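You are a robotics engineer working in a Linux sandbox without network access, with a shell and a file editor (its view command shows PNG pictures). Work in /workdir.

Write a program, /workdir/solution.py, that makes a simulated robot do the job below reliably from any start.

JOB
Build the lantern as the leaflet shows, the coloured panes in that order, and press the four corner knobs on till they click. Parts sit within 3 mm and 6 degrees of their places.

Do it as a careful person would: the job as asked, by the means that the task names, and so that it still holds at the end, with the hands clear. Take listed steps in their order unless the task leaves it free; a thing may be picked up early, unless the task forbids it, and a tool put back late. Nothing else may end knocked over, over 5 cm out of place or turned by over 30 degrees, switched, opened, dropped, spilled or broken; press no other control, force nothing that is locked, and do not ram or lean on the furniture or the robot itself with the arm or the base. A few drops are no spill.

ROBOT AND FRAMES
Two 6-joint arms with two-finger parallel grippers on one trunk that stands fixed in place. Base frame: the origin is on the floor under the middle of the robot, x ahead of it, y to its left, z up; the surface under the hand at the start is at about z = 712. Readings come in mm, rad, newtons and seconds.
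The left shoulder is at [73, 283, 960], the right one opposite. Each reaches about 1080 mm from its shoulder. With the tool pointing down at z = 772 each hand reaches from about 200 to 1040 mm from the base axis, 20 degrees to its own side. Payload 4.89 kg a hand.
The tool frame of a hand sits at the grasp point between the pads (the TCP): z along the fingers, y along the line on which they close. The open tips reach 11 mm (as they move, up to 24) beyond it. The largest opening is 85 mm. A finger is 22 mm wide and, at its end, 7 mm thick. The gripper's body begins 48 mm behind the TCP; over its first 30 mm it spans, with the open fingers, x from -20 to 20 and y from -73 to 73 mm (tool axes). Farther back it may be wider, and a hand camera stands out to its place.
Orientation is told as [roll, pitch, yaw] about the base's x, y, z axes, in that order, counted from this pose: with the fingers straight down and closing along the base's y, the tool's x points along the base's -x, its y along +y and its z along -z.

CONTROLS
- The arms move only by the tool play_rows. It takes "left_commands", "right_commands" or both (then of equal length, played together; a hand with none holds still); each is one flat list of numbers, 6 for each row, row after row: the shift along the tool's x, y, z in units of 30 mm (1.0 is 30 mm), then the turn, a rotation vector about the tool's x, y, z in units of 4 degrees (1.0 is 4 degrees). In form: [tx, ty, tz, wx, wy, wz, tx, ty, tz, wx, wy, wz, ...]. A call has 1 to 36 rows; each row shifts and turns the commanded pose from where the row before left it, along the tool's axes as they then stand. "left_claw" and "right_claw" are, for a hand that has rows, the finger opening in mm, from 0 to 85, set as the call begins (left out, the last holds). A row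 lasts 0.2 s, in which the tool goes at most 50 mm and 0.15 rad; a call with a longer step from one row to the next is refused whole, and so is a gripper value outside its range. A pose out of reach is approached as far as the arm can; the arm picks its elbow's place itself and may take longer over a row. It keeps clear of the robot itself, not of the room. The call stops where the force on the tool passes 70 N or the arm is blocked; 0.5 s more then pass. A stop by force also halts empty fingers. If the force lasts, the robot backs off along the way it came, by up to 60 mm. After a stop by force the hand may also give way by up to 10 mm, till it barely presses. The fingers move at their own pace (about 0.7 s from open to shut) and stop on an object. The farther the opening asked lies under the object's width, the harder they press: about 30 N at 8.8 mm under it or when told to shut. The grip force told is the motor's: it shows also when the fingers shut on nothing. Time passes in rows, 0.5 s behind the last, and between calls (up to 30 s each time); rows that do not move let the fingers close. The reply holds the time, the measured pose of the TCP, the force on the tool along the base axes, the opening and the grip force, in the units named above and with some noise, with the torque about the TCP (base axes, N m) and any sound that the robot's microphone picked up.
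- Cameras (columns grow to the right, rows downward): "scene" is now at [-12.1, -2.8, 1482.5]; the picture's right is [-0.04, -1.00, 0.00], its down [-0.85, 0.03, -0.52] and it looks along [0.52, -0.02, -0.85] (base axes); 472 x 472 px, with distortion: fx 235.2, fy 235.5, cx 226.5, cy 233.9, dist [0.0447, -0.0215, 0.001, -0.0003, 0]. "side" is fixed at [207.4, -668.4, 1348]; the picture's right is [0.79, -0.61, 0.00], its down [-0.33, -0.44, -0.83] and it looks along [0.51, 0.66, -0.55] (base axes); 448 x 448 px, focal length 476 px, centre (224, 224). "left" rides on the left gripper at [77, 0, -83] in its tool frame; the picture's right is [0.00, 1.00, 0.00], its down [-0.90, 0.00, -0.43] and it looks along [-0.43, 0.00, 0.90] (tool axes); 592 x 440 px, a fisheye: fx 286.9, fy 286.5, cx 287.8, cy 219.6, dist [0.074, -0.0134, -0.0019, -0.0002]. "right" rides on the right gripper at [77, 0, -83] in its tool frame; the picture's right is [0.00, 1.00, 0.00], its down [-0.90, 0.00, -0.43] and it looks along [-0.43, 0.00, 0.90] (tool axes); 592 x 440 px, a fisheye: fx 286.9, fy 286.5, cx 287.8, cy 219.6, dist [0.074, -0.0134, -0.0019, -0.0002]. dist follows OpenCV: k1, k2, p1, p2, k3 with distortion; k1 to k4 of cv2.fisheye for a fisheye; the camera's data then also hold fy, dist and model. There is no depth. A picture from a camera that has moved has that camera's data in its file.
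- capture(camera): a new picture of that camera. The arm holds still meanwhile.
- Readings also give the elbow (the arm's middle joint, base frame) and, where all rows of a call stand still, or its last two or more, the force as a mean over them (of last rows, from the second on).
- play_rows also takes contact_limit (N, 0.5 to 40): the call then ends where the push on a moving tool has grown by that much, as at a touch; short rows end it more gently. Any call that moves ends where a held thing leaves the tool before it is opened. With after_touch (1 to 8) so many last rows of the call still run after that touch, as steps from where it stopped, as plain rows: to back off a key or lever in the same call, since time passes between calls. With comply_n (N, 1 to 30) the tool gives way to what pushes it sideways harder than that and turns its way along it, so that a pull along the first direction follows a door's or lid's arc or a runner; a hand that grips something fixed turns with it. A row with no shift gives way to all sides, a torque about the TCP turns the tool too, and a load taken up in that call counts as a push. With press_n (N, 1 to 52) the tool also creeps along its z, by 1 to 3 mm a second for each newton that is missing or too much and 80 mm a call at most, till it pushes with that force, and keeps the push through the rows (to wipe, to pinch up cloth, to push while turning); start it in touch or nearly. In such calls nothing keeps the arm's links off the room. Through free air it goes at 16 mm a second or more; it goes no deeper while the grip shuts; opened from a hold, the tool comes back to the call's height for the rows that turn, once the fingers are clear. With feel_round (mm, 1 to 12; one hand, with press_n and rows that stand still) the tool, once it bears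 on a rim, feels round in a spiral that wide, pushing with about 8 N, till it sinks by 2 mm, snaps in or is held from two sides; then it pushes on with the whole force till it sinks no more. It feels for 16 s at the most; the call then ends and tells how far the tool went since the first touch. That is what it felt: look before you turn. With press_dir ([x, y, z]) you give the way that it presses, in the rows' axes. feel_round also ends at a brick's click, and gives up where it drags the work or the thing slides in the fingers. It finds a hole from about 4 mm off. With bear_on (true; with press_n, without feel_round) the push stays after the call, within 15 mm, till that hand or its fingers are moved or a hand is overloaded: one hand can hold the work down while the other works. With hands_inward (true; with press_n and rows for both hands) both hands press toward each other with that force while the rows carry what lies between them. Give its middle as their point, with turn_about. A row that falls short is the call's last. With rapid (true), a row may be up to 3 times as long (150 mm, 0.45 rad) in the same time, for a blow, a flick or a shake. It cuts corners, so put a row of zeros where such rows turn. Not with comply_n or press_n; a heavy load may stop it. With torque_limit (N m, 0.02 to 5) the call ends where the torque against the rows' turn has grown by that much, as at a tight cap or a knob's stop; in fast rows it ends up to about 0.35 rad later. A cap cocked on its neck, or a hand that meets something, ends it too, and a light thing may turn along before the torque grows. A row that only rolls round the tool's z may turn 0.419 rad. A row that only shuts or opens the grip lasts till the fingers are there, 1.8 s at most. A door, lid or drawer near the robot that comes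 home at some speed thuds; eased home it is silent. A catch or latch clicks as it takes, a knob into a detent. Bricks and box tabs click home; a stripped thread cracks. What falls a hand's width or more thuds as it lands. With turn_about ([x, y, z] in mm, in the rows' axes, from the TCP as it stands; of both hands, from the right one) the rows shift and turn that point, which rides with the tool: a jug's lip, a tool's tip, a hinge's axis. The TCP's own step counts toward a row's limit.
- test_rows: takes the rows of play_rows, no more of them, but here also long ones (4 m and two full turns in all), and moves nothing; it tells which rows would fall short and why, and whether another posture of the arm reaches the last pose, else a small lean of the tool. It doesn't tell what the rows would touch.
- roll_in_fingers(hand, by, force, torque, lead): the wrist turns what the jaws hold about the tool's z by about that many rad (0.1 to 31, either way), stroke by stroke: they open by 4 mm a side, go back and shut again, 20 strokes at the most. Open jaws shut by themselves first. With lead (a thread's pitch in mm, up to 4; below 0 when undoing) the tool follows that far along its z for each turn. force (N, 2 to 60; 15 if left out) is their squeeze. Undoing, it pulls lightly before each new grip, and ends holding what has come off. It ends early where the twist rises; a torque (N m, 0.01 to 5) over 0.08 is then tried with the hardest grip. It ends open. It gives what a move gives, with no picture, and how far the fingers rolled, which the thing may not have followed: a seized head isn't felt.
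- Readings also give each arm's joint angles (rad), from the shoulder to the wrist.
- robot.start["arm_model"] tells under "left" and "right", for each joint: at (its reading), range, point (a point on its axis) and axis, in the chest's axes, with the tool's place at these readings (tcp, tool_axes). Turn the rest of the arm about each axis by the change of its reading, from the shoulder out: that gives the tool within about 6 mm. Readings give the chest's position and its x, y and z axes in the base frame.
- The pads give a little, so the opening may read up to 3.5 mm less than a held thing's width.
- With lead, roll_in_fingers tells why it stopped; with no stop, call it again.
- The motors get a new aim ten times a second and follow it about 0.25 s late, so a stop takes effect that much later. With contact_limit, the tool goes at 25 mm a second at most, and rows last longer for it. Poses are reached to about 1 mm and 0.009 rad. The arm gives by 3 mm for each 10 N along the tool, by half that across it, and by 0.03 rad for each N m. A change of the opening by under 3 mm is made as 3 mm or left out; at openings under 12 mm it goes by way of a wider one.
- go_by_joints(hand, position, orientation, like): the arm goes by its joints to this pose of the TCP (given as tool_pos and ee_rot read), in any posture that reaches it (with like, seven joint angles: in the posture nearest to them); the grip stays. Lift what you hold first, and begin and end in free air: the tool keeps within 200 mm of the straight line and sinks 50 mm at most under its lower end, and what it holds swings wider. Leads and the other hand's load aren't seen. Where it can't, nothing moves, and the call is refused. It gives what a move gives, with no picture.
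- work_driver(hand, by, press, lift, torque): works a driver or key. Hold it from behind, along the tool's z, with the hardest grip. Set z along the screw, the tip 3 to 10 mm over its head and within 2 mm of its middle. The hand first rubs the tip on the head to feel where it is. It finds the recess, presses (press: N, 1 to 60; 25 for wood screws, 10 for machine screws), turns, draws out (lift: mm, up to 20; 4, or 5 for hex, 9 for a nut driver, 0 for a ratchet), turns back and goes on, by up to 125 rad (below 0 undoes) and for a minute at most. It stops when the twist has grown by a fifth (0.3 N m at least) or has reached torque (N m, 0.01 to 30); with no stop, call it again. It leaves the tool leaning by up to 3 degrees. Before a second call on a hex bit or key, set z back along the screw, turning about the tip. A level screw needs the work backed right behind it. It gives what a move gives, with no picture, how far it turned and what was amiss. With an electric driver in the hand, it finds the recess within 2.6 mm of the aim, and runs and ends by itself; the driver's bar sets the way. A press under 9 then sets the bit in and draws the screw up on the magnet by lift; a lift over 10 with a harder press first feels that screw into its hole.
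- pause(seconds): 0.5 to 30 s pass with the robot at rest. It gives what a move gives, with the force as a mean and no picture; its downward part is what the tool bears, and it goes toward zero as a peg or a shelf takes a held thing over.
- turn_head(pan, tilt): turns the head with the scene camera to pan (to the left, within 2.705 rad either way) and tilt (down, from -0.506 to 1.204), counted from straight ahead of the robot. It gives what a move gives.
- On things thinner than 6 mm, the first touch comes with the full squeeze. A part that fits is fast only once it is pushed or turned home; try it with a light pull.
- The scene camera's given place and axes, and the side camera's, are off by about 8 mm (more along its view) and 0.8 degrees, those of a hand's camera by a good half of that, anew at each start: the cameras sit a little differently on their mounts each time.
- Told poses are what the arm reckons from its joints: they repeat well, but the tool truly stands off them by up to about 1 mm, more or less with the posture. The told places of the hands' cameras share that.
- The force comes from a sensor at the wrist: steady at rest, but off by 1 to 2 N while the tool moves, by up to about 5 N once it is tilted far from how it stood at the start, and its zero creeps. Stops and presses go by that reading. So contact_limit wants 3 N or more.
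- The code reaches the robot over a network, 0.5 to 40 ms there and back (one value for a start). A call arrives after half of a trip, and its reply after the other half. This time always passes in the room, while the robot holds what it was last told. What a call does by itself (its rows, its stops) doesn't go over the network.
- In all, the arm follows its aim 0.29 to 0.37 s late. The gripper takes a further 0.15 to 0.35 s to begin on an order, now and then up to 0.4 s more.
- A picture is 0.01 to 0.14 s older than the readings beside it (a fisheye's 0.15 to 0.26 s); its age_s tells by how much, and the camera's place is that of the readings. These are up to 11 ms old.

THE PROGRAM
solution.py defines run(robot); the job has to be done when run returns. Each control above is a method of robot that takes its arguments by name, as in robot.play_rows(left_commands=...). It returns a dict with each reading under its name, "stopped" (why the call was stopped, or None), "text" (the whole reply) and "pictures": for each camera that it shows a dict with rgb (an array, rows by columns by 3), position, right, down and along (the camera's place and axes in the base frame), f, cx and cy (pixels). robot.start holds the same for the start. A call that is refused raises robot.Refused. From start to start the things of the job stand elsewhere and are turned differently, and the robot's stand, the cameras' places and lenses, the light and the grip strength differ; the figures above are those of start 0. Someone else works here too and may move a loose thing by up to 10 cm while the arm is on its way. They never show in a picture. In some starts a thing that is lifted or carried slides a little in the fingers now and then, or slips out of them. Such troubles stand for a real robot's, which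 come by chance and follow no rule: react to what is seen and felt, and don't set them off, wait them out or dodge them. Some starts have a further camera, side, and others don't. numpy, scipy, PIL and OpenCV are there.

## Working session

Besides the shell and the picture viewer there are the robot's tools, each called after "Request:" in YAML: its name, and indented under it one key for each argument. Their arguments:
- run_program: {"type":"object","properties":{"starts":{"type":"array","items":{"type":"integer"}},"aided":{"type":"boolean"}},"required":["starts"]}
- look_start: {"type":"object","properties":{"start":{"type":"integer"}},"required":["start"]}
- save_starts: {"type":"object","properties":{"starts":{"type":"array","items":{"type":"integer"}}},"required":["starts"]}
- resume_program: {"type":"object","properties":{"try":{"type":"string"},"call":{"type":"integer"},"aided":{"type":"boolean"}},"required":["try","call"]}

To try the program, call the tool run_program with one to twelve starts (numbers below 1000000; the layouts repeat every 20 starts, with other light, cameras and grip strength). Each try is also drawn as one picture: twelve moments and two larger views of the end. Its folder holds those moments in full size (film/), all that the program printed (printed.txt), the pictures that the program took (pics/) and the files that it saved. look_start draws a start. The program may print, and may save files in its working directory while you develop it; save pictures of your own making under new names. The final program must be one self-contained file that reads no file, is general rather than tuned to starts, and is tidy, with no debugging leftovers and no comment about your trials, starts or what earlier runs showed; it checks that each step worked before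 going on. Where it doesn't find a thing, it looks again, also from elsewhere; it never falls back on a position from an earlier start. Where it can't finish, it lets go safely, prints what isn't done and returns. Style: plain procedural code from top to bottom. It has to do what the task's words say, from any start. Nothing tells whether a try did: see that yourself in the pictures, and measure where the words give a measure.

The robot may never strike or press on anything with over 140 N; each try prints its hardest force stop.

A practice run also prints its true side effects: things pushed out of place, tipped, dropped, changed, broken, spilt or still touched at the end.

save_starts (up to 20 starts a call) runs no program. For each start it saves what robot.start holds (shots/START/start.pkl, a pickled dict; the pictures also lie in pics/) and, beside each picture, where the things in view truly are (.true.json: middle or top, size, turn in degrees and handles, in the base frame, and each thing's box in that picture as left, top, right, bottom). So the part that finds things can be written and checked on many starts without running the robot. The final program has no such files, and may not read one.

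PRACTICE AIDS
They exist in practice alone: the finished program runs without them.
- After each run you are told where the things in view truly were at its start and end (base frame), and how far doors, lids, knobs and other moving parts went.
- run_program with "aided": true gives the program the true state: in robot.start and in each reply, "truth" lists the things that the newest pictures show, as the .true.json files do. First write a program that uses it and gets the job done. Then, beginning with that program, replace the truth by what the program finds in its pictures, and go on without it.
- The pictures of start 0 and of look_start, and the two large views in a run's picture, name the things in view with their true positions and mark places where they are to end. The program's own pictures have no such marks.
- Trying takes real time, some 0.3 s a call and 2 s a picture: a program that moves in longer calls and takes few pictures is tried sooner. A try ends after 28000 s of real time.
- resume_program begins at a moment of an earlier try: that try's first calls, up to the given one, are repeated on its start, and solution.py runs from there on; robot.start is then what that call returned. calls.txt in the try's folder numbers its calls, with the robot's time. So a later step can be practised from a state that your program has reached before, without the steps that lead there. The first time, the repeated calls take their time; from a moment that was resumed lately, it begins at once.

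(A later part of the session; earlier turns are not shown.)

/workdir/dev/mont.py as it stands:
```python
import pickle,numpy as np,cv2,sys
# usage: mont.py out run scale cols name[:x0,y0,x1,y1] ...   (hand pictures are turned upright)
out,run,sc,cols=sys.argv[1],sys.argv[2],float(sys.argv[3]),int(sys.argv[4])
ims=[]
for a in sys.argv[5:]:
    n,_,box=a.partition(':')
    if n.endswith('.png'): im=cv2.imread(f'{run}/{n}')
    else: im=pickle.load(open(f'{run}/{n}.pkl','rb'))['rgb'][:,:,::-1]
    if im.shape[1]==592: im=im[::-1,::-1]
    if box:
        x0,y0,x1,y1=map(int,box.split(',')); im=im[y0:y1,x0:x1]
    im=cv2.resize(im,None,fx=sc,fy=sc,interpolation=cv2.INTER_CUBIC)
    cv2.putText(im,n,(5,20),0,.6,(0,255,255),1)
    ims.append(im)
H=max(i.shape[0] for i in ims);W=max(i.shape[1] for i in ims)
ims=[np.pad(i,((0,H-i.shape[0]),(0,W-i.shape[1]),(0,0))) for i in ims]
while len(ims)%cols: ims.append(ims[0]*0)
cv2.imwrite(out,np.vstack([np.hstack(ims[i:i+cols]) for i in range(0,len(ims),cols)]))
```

View /workdir/runs/043_start106/film.png

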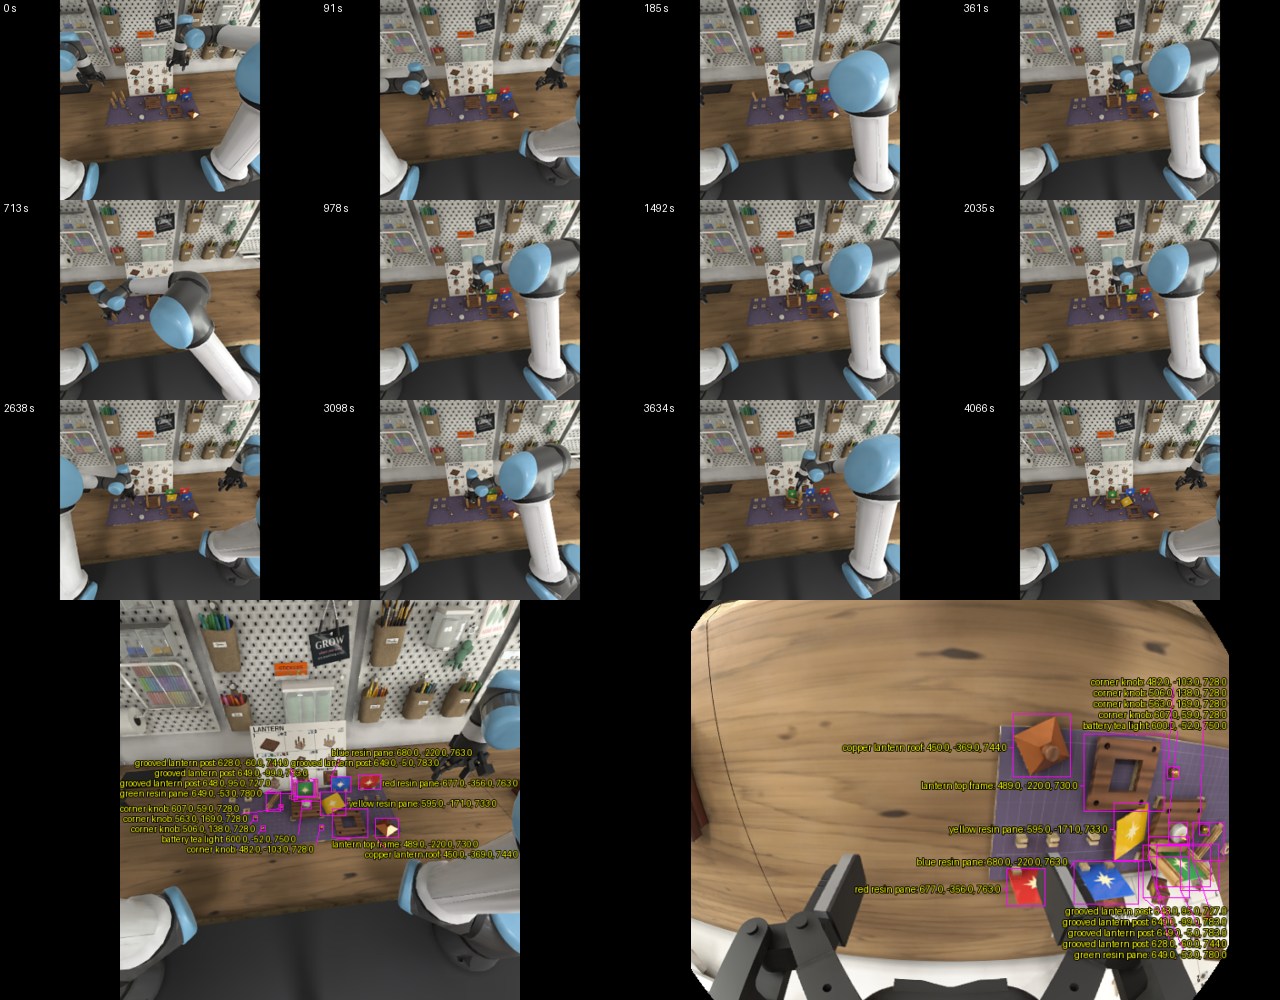

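```bash
cd /workdir; ls runs/043_start106/pics | head -20; cat /tmp/mont.py; sed -n 1,50p runs/043_start106/calls.txt | tail -5; grep -n "" runs/043_start106/calls.txt | sed -n 158,175p; sed -n 1,80p runs/035_start106/log.txt | cut -c1-200
```

```text
1004_left.json
1004_left.png
1015_left.json
1015_left.png
1017_left.json
1017_left.png
1019_left.json
1019_left.png
1022_left.json
1022_left.png
1024_left.json
1024_left.png
1026_left.json
1026_left.png
1030_right.json
1030_right.png
1033_right.json
1033_right.png
1042_right.json
1042_right.png
import sys,glob,os,cv2,numpy as np
run,a,b,out=sys.argv[1],int(sys.argv[2]),int(sys.argv[3]),sys.argv[4]
cols=int(sys.argv[5]) if len(sys.argv)>5 else 4
fs=[f for f in sorted(glob.glob(f'runs/{run}/pics/*.png')) if a<=int(os.path.basename(f).split('_')[0])<=b]
ims=[]
W=1600//cols; H=int(W*440/592)
for f in fs:
    im=cv2.resize(cv2.imread(f),(W,H),interpolation=cv2.INTER_AREA)
    cv2.putText(im,os.path.basename(f)[:-4],(4,16),0,0.55,(0,255,255),2)
    ims.append(im)
while len(ims)%cols: ims.append(np.zeros_like(ims[0]))
cv2.imwrite(out,np.vstack([np.hstack(ims[i:i+cols]) for i in range(0,len(ims),cols)]))
print(len(fs))
46 93.2 s play_rows
47 95.4 s play_rows
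48 97.0 s play_rows
49 97.0 s capture
50 98.9 s play_rows
158:158 266.8 s play_rows
159:159 267.9 s play_rows
160:160 269.0 s play_rows
161:161 270.2 s play_rows
162:162 270.2 s capture
163:163 272.3 s play_rows
164:164 272.3 s capture
165:165 273.8 s play_rows
166:166 274.9 s play_rows
167:167 275.8 s play_rows
168:168 277.3 s play_rows
169:169 278.1 s play_rows
170:170 278.9 s play_rows
171:171 281.1 s play_rows
172:172 281.9 s play_rows
173:173 282.8 s play_rows
174:174 284.8 s play_rows
175:175 285.7 s play_rows
[8] found base 0.76 [604.9 -51.  731.    0.4   0.3   0. ]
[19] calibrated right 5 [-0.11 -4.71 -2.72 -0.19  0.28  0.41] [605.1 -49.1 733.9   0.   -0.2   0.1]
[30] calibrated left 5 [-0.52  0.14 -3.11 -0.05  0.29 -0.15] [605.  -49.5 732.6   0.1   0.    0.3]
[30] board [565.9 -48.8 718.    0.    0.    0.2] [564.9 -49.  717.7   0.    0.    0.2] 0.54
[30] found frame 0.8 [ 490.5 -219.5  725.2    0.3   -0.4    0.3]
[30] found blue pane 0.64 [ 611.1 -354.2  717.8   -1.7   -0.1   90.3]
[30] found green pane 0.56 [ 680.6 -218.8  717.7   -1.6   -0.2   89.9]
[30] found yellow pane 0.73 [ 610.6 -219.2  717.8   -2.     0.    90.3]
[30] found red pane 0.6 [ 681.1 -354.3  717.9   -1.9    0.2   90.5]
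[30] found post 0.61 [598.9 280.6 730.    0.    0.2   0.3]
[30] found post 0.6 [598.9 211.7 730.2   0.2   0.    0.1]
[30] found post 0.54 [672.9 281.  730.2   0.1   0.3  -0.8]
[30] found post 0.52 [673.7 211.1 730.3  -0.1   0.1   0.4]
[30] found roof 0.68 [ 452.1 -368.6  724.    -0.2    0.2   27.8]
[30] found light 0.84 [464.5  53.2 718.5   0.1   0.1  -0.5]
[30] found knob 0.75 [562.1 172.2 717.9  -0.   -0.   -1.1]
[30] found knob 0.74 [505.1 139.7 717.8   0.    0.   -0.2]
[30] found knob 0.73 [606.6  61.  718.    0.1  -0.1  -0.2]
[30] found knob 0.69 [ 481.8 -102.1  718.     0.     0.    -0.1]
[30] MARK survey t 47.2 cpu 17
[36]  loose post [0.76, 0.68] [599.9 280.1 729.7  -0.   -0.    0.6] 0.02
[36] grooves [ 0.2   0.2   0.   -0.13]
[36]  loose post [0.79, 0.71] [600.  210.1 729.5   0.1   0.1   0.3] 0.09
[36] grooves [ 0.2   0.2   0.   -0.13]
[36]  loose post [0.75, 0.67] [675.2 280.3 729.6  -0.1   0.    0.5] 0.07
[36] grooves [ 0.58 -0.13  0.    0.2 ]
[36]  loose post [0.71, 0.63] [675.4 210.3 729.3   0.1   0.    0.8] 0.06
[36] grooves [ 0.6  -0.13  0.    0.2 ]
[36]  loose post [0.76, 0.68] [599.9 280.1 729.7  -0.    0.    0.5] 0.02
[36] grooves [ 0.2   0.2   0.   -0.13]
[36]  loose post [0.79, 0.71] [600.  210.1 729.5   0.1   0.1   0.3] 0.11
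[36] grooves [ 0.2   0.2   0.   -0.13]
[36]  loose post [0.82, 0.74] [675.2 280.2 729.6  -0.   -0.1 -89.4] 0.07
[36] grooves [ 0.2   0.59 -0.13  0.  ]
[36]  loose post [0.73, 0.65] [675.4 210.2 729.4  -0.    0.  -89.3] 0.04
[36] grooves [ 0.2   0.6  -0.12  0.  ]
[36] take post left 0.2 [599.9 280.1 810.6   0.    0.    0.5] -> [652.4  -2.  813.5   0.1   0.    0.3]
[38]  loose post [0.79, 0.71] [599.5 279.5 730.   -0.   -0.    0.3] 0.03
[41]  loose post [0.77, 0.69] [599.7 279.6 729.9  -0.   -0.1  -0.2] 0.13
[44]  gripped 17.9 34.1 [ 0.51 -0.01  0.64] 0.08 -0.13
[49]  held post 0.78 [0.78, 0.73] [ 0.2  -0.17  0.34 -0.21 -0.01 -0.03]
[49]  lantern [-0.06 -0.42  0.29 -0.07 -0.02 -0.04] [604.9 -49.9 732.8   0.    0.    0.2] [0.82]
[51]  held post 0.76 [0.76, 0.72] [ 0.08 -0.2   0.41 -0.23  0.16 -0.02]
[51]  lantern [ 0.07  0.13 -0.03  0.01 -0.   -0.02] [605.  -49.8 732.8   0.    0.    0.2] [0.82]
[55]   probe [1 0] [ 0.09 -0.18 -0.26] [ 0.1 -0.1 -0.1] [-0.05  0.25  0.07]
[58]   probe [0 1] [0.09 0.82 0.84] [ 0.3 -0.2 -0.1] [-0.05  0.25  0.07]
[61]   probe [-1 -1] [-0.81 -0.68 -4.96] [0.2 0.2 0. ] [-0.05  0.25  0.07]
[63]  seated [-0.71 -0.58  0.74] [0.5 0.3 0.7]
[66]  check post 0.8 [-0.56 -0.45 -0.09  0.08 -0.02  0.41]
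[66] take post left 0.3 [675.4 210.2 810.3   0.    0.    0.7] -> [652.7 -97.2 813.7   0.    0.    0.2]
[69]  loose post [0.8, 0.72] [674.6 209.6 730.    0.1   0.2 -90.2] 0.2
[72]  loose post [0.76, 0.68] [674.7 209.9 730.    0.2   0.3 -90.4] 0.39
[75]  gripped 17.9 34.2 [0.15 0.69 0.46] -0.25 -0.18
[80]  held post 0.74 [0.74, 0.7] [-0.35 -0.12  0.02  0.23 -0.03 -0.11]
[80]  lantern [-0.8   0.16  0.55  0.    0.09  0.15] [604.2 -49.6 733.4   0.1   0.1   0.3] [0.8, 0.69]
[82]  held post 0.76 [0.76, 0.73] [-0.29 -0.12  0.28  0.26 -0.07 -0.21]
[82]  lantern [ 0.17 -0.05 -0.18 -0.03 -0.04 -0.06] [604.4 -49.7 733.2   0.    0.1   0.3] [0.82, 0.76]
[85]   probe [0 0] [-0.13 -0.03 -4.8 ] [ 0.7  0.  -0.1] [0.15 0.12 0.11]
[87]  seated [-0.23 -0.13  0.4 ] [1.  0.2 0.5]
[90]  check post 0.8 [-0.13 -0.27  0.15 -0.04  0.1   0.62]
[90] take post right 0.7 [600.  210.1 810.4   0.    0.    0.3] -> [556.8  -2.5 814.2   0.1  -0.   90.3]
[94]  loose post [0.78, 0.7] [600.  209.9 729.9   0.2  -0.2   0.1] 0.31
[97]  loose post [0.79, 0.71] [600.2 209.9 729.9   0.1  -0.3   0.2] 0.3
[101]  gripped 17.9 33.5 [-0.07 -0.49 -0.74] -0.89 0.48
[106]  held post 0.81 [0.81, 0.72] [-1.01 -0.01  0.82 -0.24 -0.07 -0.04]
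[106]  lantern [ 1.38  0.89 -0.12  0.11 -0.11 -0.16] [605.8 -48.8 733.1   0.1  -0.    0.1] [0.75, 0.71, 0.77]
[108]  held post 0.8 [0.8, 0.71] [-1.13  0.04  0.98 -0.24  0.   -0.1 ]
[108]  lantern [ 0.42  0.03  0.02 -0.04  0.18  0.08] [606.2 -48.8 733.1   0.1   0.2   0.2] [0.74, 0.71, 0.83]
[111]   half [-0.06  0.19 -1.06]
[112]   probe [0 0] [ 0.34  0.39 -4.36] [-0.2 -0.1 -0.6] [-0.43 -0.14  0.15]
[114]  seated [0.18 0.16 0.03] [-0.3 -0.2 -0.8]
[117]  check post 0.81 [ 0.25 -0.91 -0.03 -0.07  0.1  -0.71]
[117] take post left 0.2 [675.2 280.2 810.5   0.    0.    0.6] -> [559.1 -96.6 814.1  -0.2   0.1 -89.8]
[120]  loose post [0.83, 0.75] [675.5 279.9 730.    0.3  -0.2 -90.6] 0.35
[123]  loose post [0.78, 0.7] [675.4 279.9 729.8   0.3  -0.1 -89.7] 0.28
[126]  gripped 17.9 33.7 [0.16 0.23 0.19] 0.21 -0.11
[131]  held post 0.67 [0.67, 0.6] [ 0.21 -0.15  0.31 -0.1   0.16  0.02]
[131]  lantern [-0.75 -0.25 -0.11 -0.03  0.15 -0.06] [605.4 -49.  733.    0.1   0.3   0.1] [0.76, 0.63, 0.67, 0.24]
[133]  held post 0.64 [0.64, 0.56] [ 0.09 -0.2   0.56 -0.02  0.44  0.05]
[133]  lantern [-0.22 -0.27 -0.05 -0.02 -0.12  0.  ] [605.2 -49.3 732.9   0.    0.2   0.1] [0.76, 0.68, 0.77, 0.25]
```

```bash
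cd /workdir; cat src/55_plan.py src/20_shapes.py
```

```text
# ---------------------------------------------------------------- choosing hand, grasp and way

# centres: points to put between the pads; depths: how far the tips may reach below them; aside: how far from the pads'
# middle they may lie; the part's width, and the jaws' opening round it and on it; turns about the part's z, pitches
# about the closing line and swings about the vertical that it may be taken at.
Grip = namedtuple("Grip", "centres depths aside width opening shut turns pitches swings", defaults=[(0,)])
HALVES, QUARTERS, ALL_ROUND = (0, 180), range(0, 360, 90), range(0, 360, 15)
SLANTS, LEANS = range(-50, 51, 5), (0, 12, -12, 24, -24, 36, -36)
PANE_RIM = [point for point in block((0, -30, 30), (0,), (78, 12, 45)) if point != (0, 0, 45)]
GRIPS = {
    "post": [Grip([(0, 0, 76)], (20,), 0, 18.0, 38, 0, QUARTERS, (0, 10, -10, 20, -20))],
    "pane": [Grip([(0, 0, 72)], (18,), 0, 3.0, 24, 0, HALVES, (0, 10, -10))],
    "frame": [Grip([(0, 44, 4.5)], (10, 3.5), 0, 32.0, 54, 0, QUARTERS, (0,)),
              Grip(block((13, -13), (44,), (4.5,)), (7, 3.5), 0, 32.0, 48, 0, QUARTERS, LEANS)],
    "light": [Grip([(0, 0, 12)], (6,), 6, 38.0, 54, 36, ALL_ROUND, (0, 12, -12, 24, -24))],
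    "knob": [Grip([(0, 0, 10.5)], (8.5, 6), 6, 19.0, 32, 0, ALL_ROUND, (0, 12, -12, 24, -24, 34, -34)),
             Grip(block((0, 6.5, -6.5), (0,), (10.5,)), (8.5, 5), 0, 19.0, 27, 0, ALL_ROUND, (0, 8, -8, 16, -16))],
    "roof": [Grip([(0, 0, 43)], (18.5,), 0, 20.0, 44, 0, ALL_ROUND, (0,))],
}
FALLEN_GRIPS = {
    "post": [Grip(block((0,), (0,), (76, 60, 44, 28, 12)), (8, 6.5), 6, 18.0, 30, 0, QUARTERS, SLANTS)],
    "pane": [Grip(PANE_RIM, (18, 8), 0, 3.0, 20, 0, HALVES, SLANTS),
             Grip(block((0,), (0,), (68, 22, 56, 34)), (8, 0), 8, 85.0, 85, 76, (90, 270), SLANTS)],
    "light": [Grip([(0, 0, 10)], (12, 6), 3, 38.0, 50, 36, HALVES, SLANTS)],
    "knob": [Grip([(0, 0, 10.5)], (8, 6.5), 6, 19.0, 30, 0, HALVES, SLANTS),
             Grip([(0, 0, 10)], (8, 6.5), 6, 20.0, 29, 0, HALVES, (0, 20, -20), (90, 25, -25, 50, -50, 70, -70)),
             Grip([(0, 0, 10)], (8, 5), 6, 20.0, 27, 0, HALVES, LEANS, range(-90, 90, 15))],
    "roof": [Grip([(0, 0, 42)], (8, 6.5), 6, 20.0, 40, 0, range(0, 360, 45), SLANTS),
             Grip(block((0, 16, -16), (0,), (1,)), (14, 6), 0, 66.0, 78, 0, QUARTERS, SLANTS)],
}
WRIST_BULK = np.array(circle(55, -30, count=10) + circle(25, -58, count=5))
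MAP_CORNER, MAP_CELLS = np.array([200.0, -850.0]), (500, 850)
TRAVEL_FLOOR = TABLE_Z + 75     # nothing travels level lower than this


@lru_cache(maxsize=None)
def hand_points(*widths):
    """Points all over the hand at some openings, in the tool frame."""
    housing = [turned_solid([(41, -88), (41, -230)]), block((20, 99), (-17, 17), (-78, -122)),
               block((-58, -20), (-19, 19), (-78, -122)), block((-20, 20), (-40, 40), (-47, -60))]
    pieces = housing + [piece for width in widths for piece in gripper_solids(width)]
    return np.array([point for piece in pieces for point in surface_points(piece)])


def height_maps(without=None):
    """The heights of all that stands on the table, widened by a small and by a comfortable margin."""
    things = [carry(world.board, square(1, 0) * np.r_[BOARD, 0])]
    things += [carry(part.pose, piece.corners) for part in world.parts for piece in SHAPES[part.kind].solids
               if part is not without and not part.hand and part.kind != "leaflet"]
    heights = np.full(MAP_CELLS, TABLE_Z, np.float32)
    for corners in sorted(things, key=lambda corners: corners[:, 2].max()):
        hull = cv2.convexHull(np.round((corners[:, :2] - MAP_CORNER)[:, ::-1] / CELL * 16).astype(np.int32))
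        cv2.fillConvexPoly(heights, hull, float(corners[:, 2].max()), shift=4)
    cells = np.dstack([*np.indices(MAP_CELLS) * CELL + MAP_CORNER[:, None, None], np.zeros(MAP_CELLS)])
    behind, aside, _ = carry(inverse(the("leaflet").pose), cells).transpose(2, 0, 1)
    leaflet = np.where((behind > 102) & (np.abs(aside) < 213), np.minimum(TABLE_Z + 6 + 1.75 * (behind - 102), 990), 0)
    wall = np.where(behind > 270, 1400, 0)
    heights = np.maximum.reduce([heights, leaflet, wall]).astype(np.float32)
    return [cv2.dilate(heights, cv2.getStructuringElement(cv2.MORPH_ELLIPSE, (size, size))) for size in (3, 9)]


def under(heights, points):
    cells = np.clip(np.round((points[:, :2] - MAP_CORNER) / CELL).astype(int), 0, np.array(MAP_CELLS) - 1)
    return heights[cells[:, 0], cells[:, 1]]


def headroom(heights, points):
    return float(np.min(points[:, 2] - under(heights, points)))


def clearance(hand, tool, points, heights):
    """How far a hand and its wrist are above all that is under them."""
    joints, room = wrist_joints(hand, tool), headroom(heights, carry(tool, points))
    return room if joints is None else min(room, headroom(heights, (joints[:, None] + WRIST_BULK).reshape(-1, 3)) - 10)


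def raised(tool, distance):
    """A pose drawn back upwards, square to the line on which the fingers close."""
    return shifted(tool, *distance * unit((0, 0, 1) - tool[2, 1] * tool[:3, 1]))


def effort(hand, tool, points, maps, rise, most=np.inf):
    """How awkward a pose is for a hand that comes from above; infinite if it cannot be taken or exceeds a bound."""
    tilt = np.degrees(np.arccos(max(-1, min(1, -tool[2, 2]))))
    cost = 0.2 * tilt + 0.01 * max(0, tilt - 35) ** 2 + 10 * abs(tool[2, 1])
    if cost > most or tilt > 66 or abs(yaw_of(tool)) > 150:
        return np.inf
    reach = stretch(hand, tool)
    cost += 0.15 * max(0, reach - 750) + 0.015 * abs(yaw_of(tool) - bearing(hand, tool[:3, 3]))
    if cost > most or reach > MAX_STRETCH or stretch(hand, shifted(tool, z=rise)) > MAX_STRETCH + 8:
        return np.inf
    approach = (0, 30, 65) if abs(tool[2, 1]) > 0.15 else (0,)
    if any(clearance(hand, raised(tool, up), points, maps[0]) < 0.3 for up in approach):
        return np.inf
    return cost + 4 * (clearance(hand, tool, points, maps[1]) < 0.3)


def grips_of(part):
    return (FALLEN_GRIPS if has_fallen(part) else GRIPS)[part.kind]


def comes_down_freely(part, grip, tool):
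    """Whether the open fingers pass by a leaning frame's bars on their way down to a grasp."""
    if part.kind != "frame":
        return True
    points = carry(part.pose @ tool, hand_points(grip.opening))
    return not hidden(points, raised(part.pose @ tool, 1e4)[:3, 3], SHAPES[part.kind].solids, part.pose, 1.5).any()


def grasps_of(part, grip):
    """Each way to take a part with a grip: its drawback, and the poses of pad centre and tool in the part's frame."""
    for turn, (rank, point), swing, pitch, depth in itertools.product(
            grip.turns, enumerate(grip.centres), grip.swings, grip.pitches, grip.depths):
        up = (part.pose @ pose(yaw=turn))[2]
        tipped = np.degrees(np.arctan2(up[0], up[2])) if has_fallen(part) else 0
        centre = pose(yaw=turn) @ pose(point, pitch=tipped) @ pose(yaw=swing, pitch=pitch) @ TOOL_DOWN
        aside = np.clip(pitch / 5, -grip.aside, grip.aside)
        beyond = min(depth, (depth - (11 - abs(aside)) * np.sin(np.radians(abs(pitch)))) / np.cos(np.radians(pitch)))
        tool = centre @ pose((aside, 0, beyond - fingertip(grip.width)))
        x, _, z = carry(inverse(tool), part_points(part.kind)).T
        clear_of_palm = np.all(z > np.where(np.abs(x) < 26, -44, -70))
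        level_enough = abs(up[1]) < (0.85 if grip.width < grip.opening else 0.3)
        if clear_of_palm and level_enough and comes_down_freely(part, grip, tool):
            yield grip.depths[0] - depth + rank, centre, tool


def resting(part):
    """A part's pose between the fingers, which right it where it only leans a little."""
    return upright(part.pose) if tilt_of(part.pose) < 4.5 else part.pose


def is_screened(part, hand, tool):
    """Whether the lantern hides a part from a hand's camera just above a grasp."""
    camera, middle = carry(raised(tool, 12), world.mount[hand][:3, 3]), centre_of(part)[None, :3, 3]
    return any(hidden(middle, camera, SHAPES[other.kind].solids, other.pose, 4).any()
               for other in built_parts() if other.kind in ("pane", "frame"))


def pickups(part):
    """The ways in which a hand can take a part where it lies: the easiest first, but ever more mixed after setbacks."""
    maps, place, ways, whims = height_maps(part), resting(part), [], np.random.default_rng(world.setbacks)
    for rank, grip in enumerate(grips_of(part)):
        points = hand_points(grip.width, grip.opening)
        for (drawback, centre, tool), hand in itertools.product(grasps_of(part, grip), HANDS):
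            whim = whims.uniform(0, 2 * world.setbacks)
            cost = 12 * rank + drawback + effort(hand, place @ tool, points, maps, 130) + whim
            if cost < np.inf:
                cost += 15 * is_screened(part, hand, place @ tool)
                ways.append(SimpleNamespace(cost=cost, hand=hand, grip=grip, centre=centre, tool=tool))
    return sorted(ways, key=lambda way: way.cost)


def plan(part, goals, ways=None):
    """The easiest hand, grasp and goal for bringing a part to one of some goals, or None."""
    maps, best, least = height_maps(part), None, np.inf
    rise = 50 if has_fallen(part) or part.kind in ("knob", "roof") else 135
    for way in pickups(part) if ways is None else ways:
        points = hand_points(way.grip.width, way.grip.opening)
        for index, goal in enumerate(goals if way.cost < least else ()):
            total = way.cost + effort(way.hand, goal @ way.tool, points, maps, rise, least - way.cost)
            if total < least:
                best, least = SimpleNamespace(**vars(way), goal=index), total
    return best


def held_by(hand):
    return next((part for part in world.parts if part.hand == hand), None)


def travel(hand, goal, claw=None):
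    """Goes straight up as far as need be, across above everything in the way, and straight down to a pose."""
    start, load = world.aim[hand], held_by(hand)
    points = hand_points(round(width_of(hand)), round(width_of(hand) if claw is None else claw))
    if load:
        points = np.vstack([points, carry(load.pose, part_points(load.kind))])
    heights = np.maximum(height_maps()[1] + 12, TRAVEL_FLOOR)
    across = path(start, at_height(goal, start[2, 3]), 8)
    level = start[2, 3] - min(clearance(hand, tool, points, heights) for tool in across)
    if level > start[2, 3] + 1 and not go(hand, at_height(start, level), 25):
        return False
    if level < goal[2, 3] + 1:
        return go(hand, goal, claw=claw, rest=1)
    return go(hand, at_height(goal, level), claw=claw) and go(hand, goal, 25, rest=1)


def park(hand):
    """Takes a hand out to its side; tells whether it is there."""
    place = pose((450, 500 if hand == "left" else -500, 1000)) @ TOOL_DOWN
    return any(apart(world.aim[hand], place) < 10 or travel(hand, place) for _ in range(2))


def call_up(hand):
    """Makes room for a hand."""
    if not park("right" if hand == "left" else "left"):
        raise Unfinished("one arm cannot get out of the other's way")


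def viewpoint(hand, target, yaw, height, lean=0.0, towards=0.0, ahead=20.0):
    """A tool pose at a height from which the camera sees a target, `ahead` degrees off the fingers' line."""
    tool = pose(yaw=towards, pitch=-lean) @ pose(yaw=yaw - towards) @ TOOL_DOWN
    camera = carry(tool, world.mount[hand][:3, 3])
    ray = tool[:3, :3] @ (-np.sin(np.radians(ahead)), 0, np.cos(np.radians(ahead)))
    tool[:3, 3] = target - camera + ray * (height + camera[2] - target[2]) / ray[2]
    return tool


def look_at(hand, target, yaw, height, lean=0.0, towards=None, ahead=20.0, claw=85):
    """A picture of a target, from higher up and with more lean if room and reach need that; None if it cannot."""
    towards = bearing(hand, target) if towards is None else towards
    heights = height_maps()[1]
    for lift, more in itertools.product((0, 30, 60), (0, 8, 16, 24, 32)):
        tool = viewpoint(hand, target, yaw, height + lift, lean + more, towards, ahead)
        in_reach = stretch(hand, tool) < MAX_STRETCH and abs(yaw) < 150
        if in_reach and clearance(hand, tool, hand_points(claw), heights) > 10:
            call_up(hand)
            return look(hand) if travel(hand, tool, claw) else None
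    return None


# ---------------------------------------------------------------- shapes of the parts
# A shape has sharp edges, turned surfaces (whose outline depends on the view) and convex solids.

def square(half, z, x=0.0, y=0.0):
    return [(x + a * half, y + b * half, z) for a, b in ((1, 1), (-1, 1), (-1, -1), (1, -1))]


def circle(radius, z, x=0.0, y=0.0, count=24):
    turn = np.arange(count) * 2 * np.pi / count
    return [(x + radius * np.cos(t), y + radius * np.sin(t), z) for t in turn]


def loop(points):
    return list(zip(points, points[1:] + points[:1]))


def block(xs, ys, zs):
    return list(itertools.product(xs, ys, zs))


def block_edges(corners):
    return [(a, b) for a, b in itertools.combinations(corners, 2) if np.sum(np.not_equal(a, b)) == 1]


def turned_solid(profile, inset=0.0):
    return [p for radius, z in profile for p in circle(radius - inset, z, count=12)]


def solid(corners):
    corners = np.array(corners, float)
    return SimpleNamespace(corners=corners, planes=np.unique(ConvexHull(corners).equations.round(5), axis=0))


def turned_edges(profile, count=32):
    """The facet edges of a turned surface, each with the normals of the two facets that meet at it."""
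    closed = [(0, profile[0][1]), *profile, (0, profile[-1][1])]
    rings = np.array([circle(max(radius, 1e-3), z, count=count) for radius, z in closed])
    ahead = np.roll(rings, -1, axis=1)
    normals = unit(np.cross(ahead[1:] - rings[:-1], rings[1:] - ahead[:-1]))
    edges = []
    for i, j in itertools.product(range(1, len(rings) - 1), range(count)):
        edges.append((rings[i, j], ahead[i, j], normals[i - 1, j], normals[i, j]))
        if i < len(rings) - 2:
            edges.append((rings[i, j], rings[i + 1, j], normals[i, j - 1], normals[i, j]))
    return edges


def shape(sharp, solids, turned=(), faceted=()):
    """Samples the edges. One shows where just one of its two facets faces the eye: a sharp one always."""
    anyway = np.array([0.3, 0.5, 0.8])
    edges = [(a, b, anyway, -anyway, 2.0) for a, b in np.array(sharp, float)]
    edges += [(*edge, 0.7) for profile in turned for edge in turned_edges(profile)] + list(faceted)
    samples = []
    for a, b, one, other, spacing in edges:
        length = np.linalg.norm(b - a)
        trim = 1.0 if length > 8 else 0.0
        count = max(1, round((length - 2 * trim) / spacing))
        for along in trim + (np.arange(count) + 0.5) * (length - 2 * trim) / count:
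            samples.append((a + (b - a) * along / length, (b - a) / length, one, other))
    samples = np.array(samples)
    return SimpleNamespace(points=samples[:, 0], tangents=samples[:, 1], facets=samples[:, 2:],
                           sharp=np.all(samples[:, 2] == anyway, axis=1), solids=[solid(s) for s in solids])


BOARD = np.array([140.0, 380.0])    # half its size
CORNER = 47.5                   # mortises, pegs and holes lie this far from the lantern's axis in x and y
CORNERS = [(CORNER, CORNER), (-CORNER, CORNER), (-CORNER, -CORNER), (CORNER, -CORNER)]
BASE_HEIGHT = 16.0
TENON = 11.0
POST_HEIGHT = 92.0
PEG = [(4.5, 92.0), (4.5, 98.5), (2.9, 101.7), (2.9, 107.2), (2.3, 108.0)]
PANE_HEIGHT = 90.0
FRAME_HEIGHT = 9.0
PLUG = 6.0
KNOB = [(8.6, 0.0), (8.6, 6.5), (9.5, 10.5), (7.7, 16.3), (1.8, 20.0)]
LIGHT = [(19.0, 0.0), (19.0, 18.0), (17.8, 19.0)]
FLAME = [(3.2, 19.0), (4.4, 25.0), (1.0, 36.0)]
HANDLE = [(8.0, 23.0), (8.0, 40.0), (10.0, 42.0), (10.0, 44.0), (8.5, 46.0)]


def board_shape():
    """Origin in the middle of the top face."""
    return shape(loop([(x * BOARD[0], y * BOARD[1], 0) for x, y, _ in square(1, 0)]), [])


def base_shape():
    """Origin in the middle of the top face."""
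    body = block((-65, 65), (-65, 65), (-BASE_HEIGHT, 0))
    edges = loop(square(65, 0)) + loop(circle(20.5, 0))
    for x, y in CORNERS:
        edges += 2 * loop(square(5.3, 0, x, y))
    return shape(edges, [body])


def post_shape():
    """Origin on the axis at the shoulder above the tenon; the grooves face -x and -y."""
    section = [(9, 9), (-9, 9), (-9, 2.1), (-4, 2.1), (-4, -2.1), (-9, -2.1), (-9, -9),
               (-2.1, -9), (-2.1, -4), (2.1, -4), (2.1, -9), (9, -9)]
    edges = [((x, y, 0), (x, y, POST_HEIGHT)) for x, y in section if max(abs(x), abs(y)) == 9]
    edges += 2 * (loop([(x, y, POST_HEIGHT) for x, y in section]) + loop([(x, y, 0) for x, y in section]))
    tenon = block((-5, 5), (-5, 5), (-TENON, 0))
    solids = [block((-9, 9), (-9, 9), (0, POST_HEIGHT)), tenon, turned_solid(PEG[:2], 0.2), turned_solid(PEG[2:], 0.2)]
    return shape(edges + block_edges(tenon) + loop(square(5, -TENON)), solids, [PEG])


def pane_shape():
    """Origin in the middle of the lower edge; x runs along that edge."""
    body = block((-42.5, 42.5), (-1.5, 1.5), (0, PANE_HEIGHT))
    edges = block_edges(body)
    ends = [(a, b) for a, b in edges if a[1] != b[1]]
    return shape(edges + 5 * ends, [body])


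def frame_shape():
    """Origin in the middle of the lower face."""
    top = FRAME_HEIGHT
    edges = block_edges(block((-60, 60), (-60, 60), (0, top))) + loop(square(28, top)) + loop(square(28, 0))
    for x, y in CORNERS:
        edges += loop(circle(5, top, x, y))
    bars = [block((-60, 60), (28 * s, 60 * s), (0, top)) for s in (1, -1)]
    bars += [block((28 * s, 60 * s), (-60, 60), (0, top)) for s in (1, -1)]
    return shape(edges, bars)


def knob_shape():
    """Origin in the middle of the foot. The bore counts only where it is seen from well below."""
    bore = [(a, b, (a + b) * (1, 1, 0) + (0, 0, -4), (a + b) * (1, 1, 0) + (0, 0, 4), 0.4)
            for a, b in np.array(loop(circle(3.2, -0.1)))]
    return shape([], [turned_solid(KNOB[:2], 0.2), turned_solid(KNOB[1:], 0.2)], [KNOB], bore)


def light_shape():
    """Origin in the middle of the foot."""
    return shape([], [turned_solid(LIGHT, 0.2), turned_solid(FLAME, 0.2)], [LIGHT, FLAME, FLAME])


def roof_shape():
    """Origin in the middle under the eaves; the plug for the frame's window hangs below."""
    eaves, ridge = square(33, 2), square(9, 23)
    plug = block((-27.5, 27.5), (-27.5, 27.5), (-PLUG, 0))
    edges = loop(eaves) + list(zip(eaves, ridge)) + loop(ridge) + loop(square(33, 0)) + block_edges(plug)
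    solids = [square(33, 0) + eaves + ridge, plug, turned_solid(HANDLE[:2], 0.2), turned_solid(HANDLE[1:], 0.2)]
    return shape(edges, solids, [HANDLE])


def holder_shape(blocks, more_edges=()):
    """The origin is that of the part that rests in the holder."""
    return shape([edge for corners in blocks for edge in block_edges(corners)] + list(more_edges), blocks)


def leaflet_shape():
    """The leaflet on its easel. The origin is that of the base, which stands before it."""
    foot = block((107, 302), (-209, 209), (-22,))
    return shape(loop(foot), [foot + block((262, 302), (-209, 209), (250,))])


def pads_shape():
    """The pale side faces of the wide open finger pads, in the tool frame."""
    faces = [block((11,), (44.3 * side, 49.55 * side), (-26.3, 8.3)) for side in (1, -1)]
    edges = [edge for face in faces for edge in block_edges(face)]
    return shape(edges + 4 * [(a, b) for a, b in edges if a[2] == b[2]], [])


SHAPES = {
    "board": board_shape(), "base": base_shape(), "post": post_shape(), "pane": pane_shape(), "frame": frame_shape(),
    "knob": knob_shape(), "light": light_shape(), "roof": roof_shape(), "pads": pads_shape(),
    "leaflet": leaflet_shape(),
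    "stand": holder_shape([block((-14, 14), (-14, 14), (-12, 0))], 2 * loop(square(5.6, 0))),
    "rack": holder_shape([block((20 * x, 36 * x), (2 * y, 9 * y), (0, 18)) for x, y, _ in square(1, 0)]),
    "rails": holder_shape([block((-62, 62), (26 * y, 34 * y), (-8, -0.5)) for y in (1, -1)]),
    "stops": holder_shape([block((48 * x, 72 * x), (48 * y, 72 * y), (-16, -4)) for x, y, _ in square(1, 0)]),
}
HOLDERS = {"post": "stand", "pane": "rack", "frame": "rails", "base": "stops"}


def surface_points(corners, spacing=6.0):
    corners = np.array(corners, float)
    points = []
    for a, b, c in corners[ConvexHull(corners).simplices]:
        count = int(np.ceil(max(np.linalg.norm([a - b, b - c, c - a], axis=1)) / spacing))
        points += [a + ((b - a) * i + (c - a) * j) / count for i in range(count + 1) for j in range(count + 1 - i)]
    points = np.array(points)
    _, one_per_cell = np.unique(np.floor(points / (0.7 * spacing)), axis=0, return_index=True)
    return points[one_per_cell].tolist() + corners.tolist()


@lru_cache(maxsize=None)
def part_points(kind):
    return np.array([point for piece in SHAPES[kind].solids for point in surface_points(piece.corners)])


@lru_cache(maxsize=None)
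def middle_of(kind):
    return (part_points(kind).min(axis=0) + part_points(kind).max(axis=0)) / 2


@lru_cache(maxsize=None)
def radius_of(kind):
    return np.linalg.norm(part_points(kind) - middle_of(kind), axis=1).max()


def new_part(name, place, hand=None):
    """A part lies at its pose in the base frame, or in the tool frame while a hand holds it."""
    return SimpleNamespace(name=name, kind=name.split()[-1], pose=place, hand=hand,
                           grasp=None, holder=None, built=False, studied=False)


def centre_of(part):
    return pose(carry(part.pose, middle_of(part.kind)))


def has_fallen(part):
    return tilt_of(part.pose) > 30 and part.kind != "frame"


def fingertip(width):
    """How far the tips reach beyond the grasp point at an opening."""
    return np.sqrt(57.15 ** 2 - (min(width, 85) / 2 - 5) ** 2) - 32.1


def gripper_solids(width):
    """Corner points of the pads, links and palm in the tool frame."""
    tip, inner = fingertip(width), width / 2
    pad = block((-11, 11), (inner, inner + 7), (tip,)) + block((-11, 11), (inner, inner + 13), (tip - 7, tip - 37))
    link = (block((-14, 14), (inner + 2.5, inner + 30), (tip - 44, tip - 54))
            + block((-14, 14), (inner + 2.5, inner + 14), (tip - 36,))
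            + block((-20, 20), (inner + 6, inner + 24), (tip - 48,))
            + block((-20, 20), (6, 64 + width / 9), (-62, -82)))
    fingers = [np.array(piece) * (1, side, 1) for piece in (pad, link) for side in (1, -1)]
    return fingers + [np.array(block((-20, 20), (-40, 40), (-54, -90)))]
```

```bash
cd /workdir; python3 /tmp/mont.py 043_start106 140 165 view/m043.png 3
```

```text
Traceback (most recent call last):
  File "/tmp/mont.py", line 12, in <module>
    cv2.imwrite(out,np.vstack([np.hstack(ims[i:i+cols]) for i in range(0,len(ims),cols)]))
                    ~~~~~~~~~^^^^^^^^^^^^^^^^^^^^^^^^^^^^^^^^^^^^^^^^^^^^^^^^^^^^^^^^^^^^
ValueError: need at least one array to concatenate
```

View /workdir/view/m043.png

```text
The path /workdir/view/m043.png does not exist. Please provide a valid path.
```

```bash
cd /workdir; ls runs/043_start106/pics | grep png | sort -n | head -12; ls runs/043_start106/pics | wc -l; ls runs/043_start106 | head -30; ls runs/043_start106/film
```

```text
170_left.png
173_left.png
175_left.png
178_left.png
181_right.png
185_right.png
193_right.png
195_right.png
219_right.png
221_right.png
279_right.png
291_left.png
704
calls.txt
film
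film.png
k1004_post_a.pkl
k1006_post_a.pkl
k1077_post_i0.pkl
k1077_post_i1.pkl
k1077_post_i2.pkl
k1083_groove0.pkl
k1083_groove1.pkl
k1083_groove2.pkl
k1087_post_h.pkl
k1090_post_g.pkl
k1099_post_a.pkl
k1101_post_a.pkl
k1122_post_a.pkl
k1124_post_a.pkl
k1193_post_i0.pkl
k1193_post_i1.pkl
k1193_post_i2.pkl
k1199_groove0.pkl
k1199_groove1.pkl
k1199_groove2.pkl
k1201_post_h.pkl
k1204_post_g.pkl
k1213_post_a.pkl
k1215_post_a.pkl
k1237_post_a.pkl
k1239_post_a.pkl
k1308_post_i0.pkl
00_0s.png
01_91s.png
02_185s.png
03_361s.png
04_713s.png
05_978s.png
06_1492s.png
07_2035s.png
08_2638s.png
09_3098s.png
10_3634s.png
11_4066s.png
```

```bash
cd /workdir; python3 /tmp/mont.py 043_start106 175 222 view/m043.png 3
```

```text
8
```

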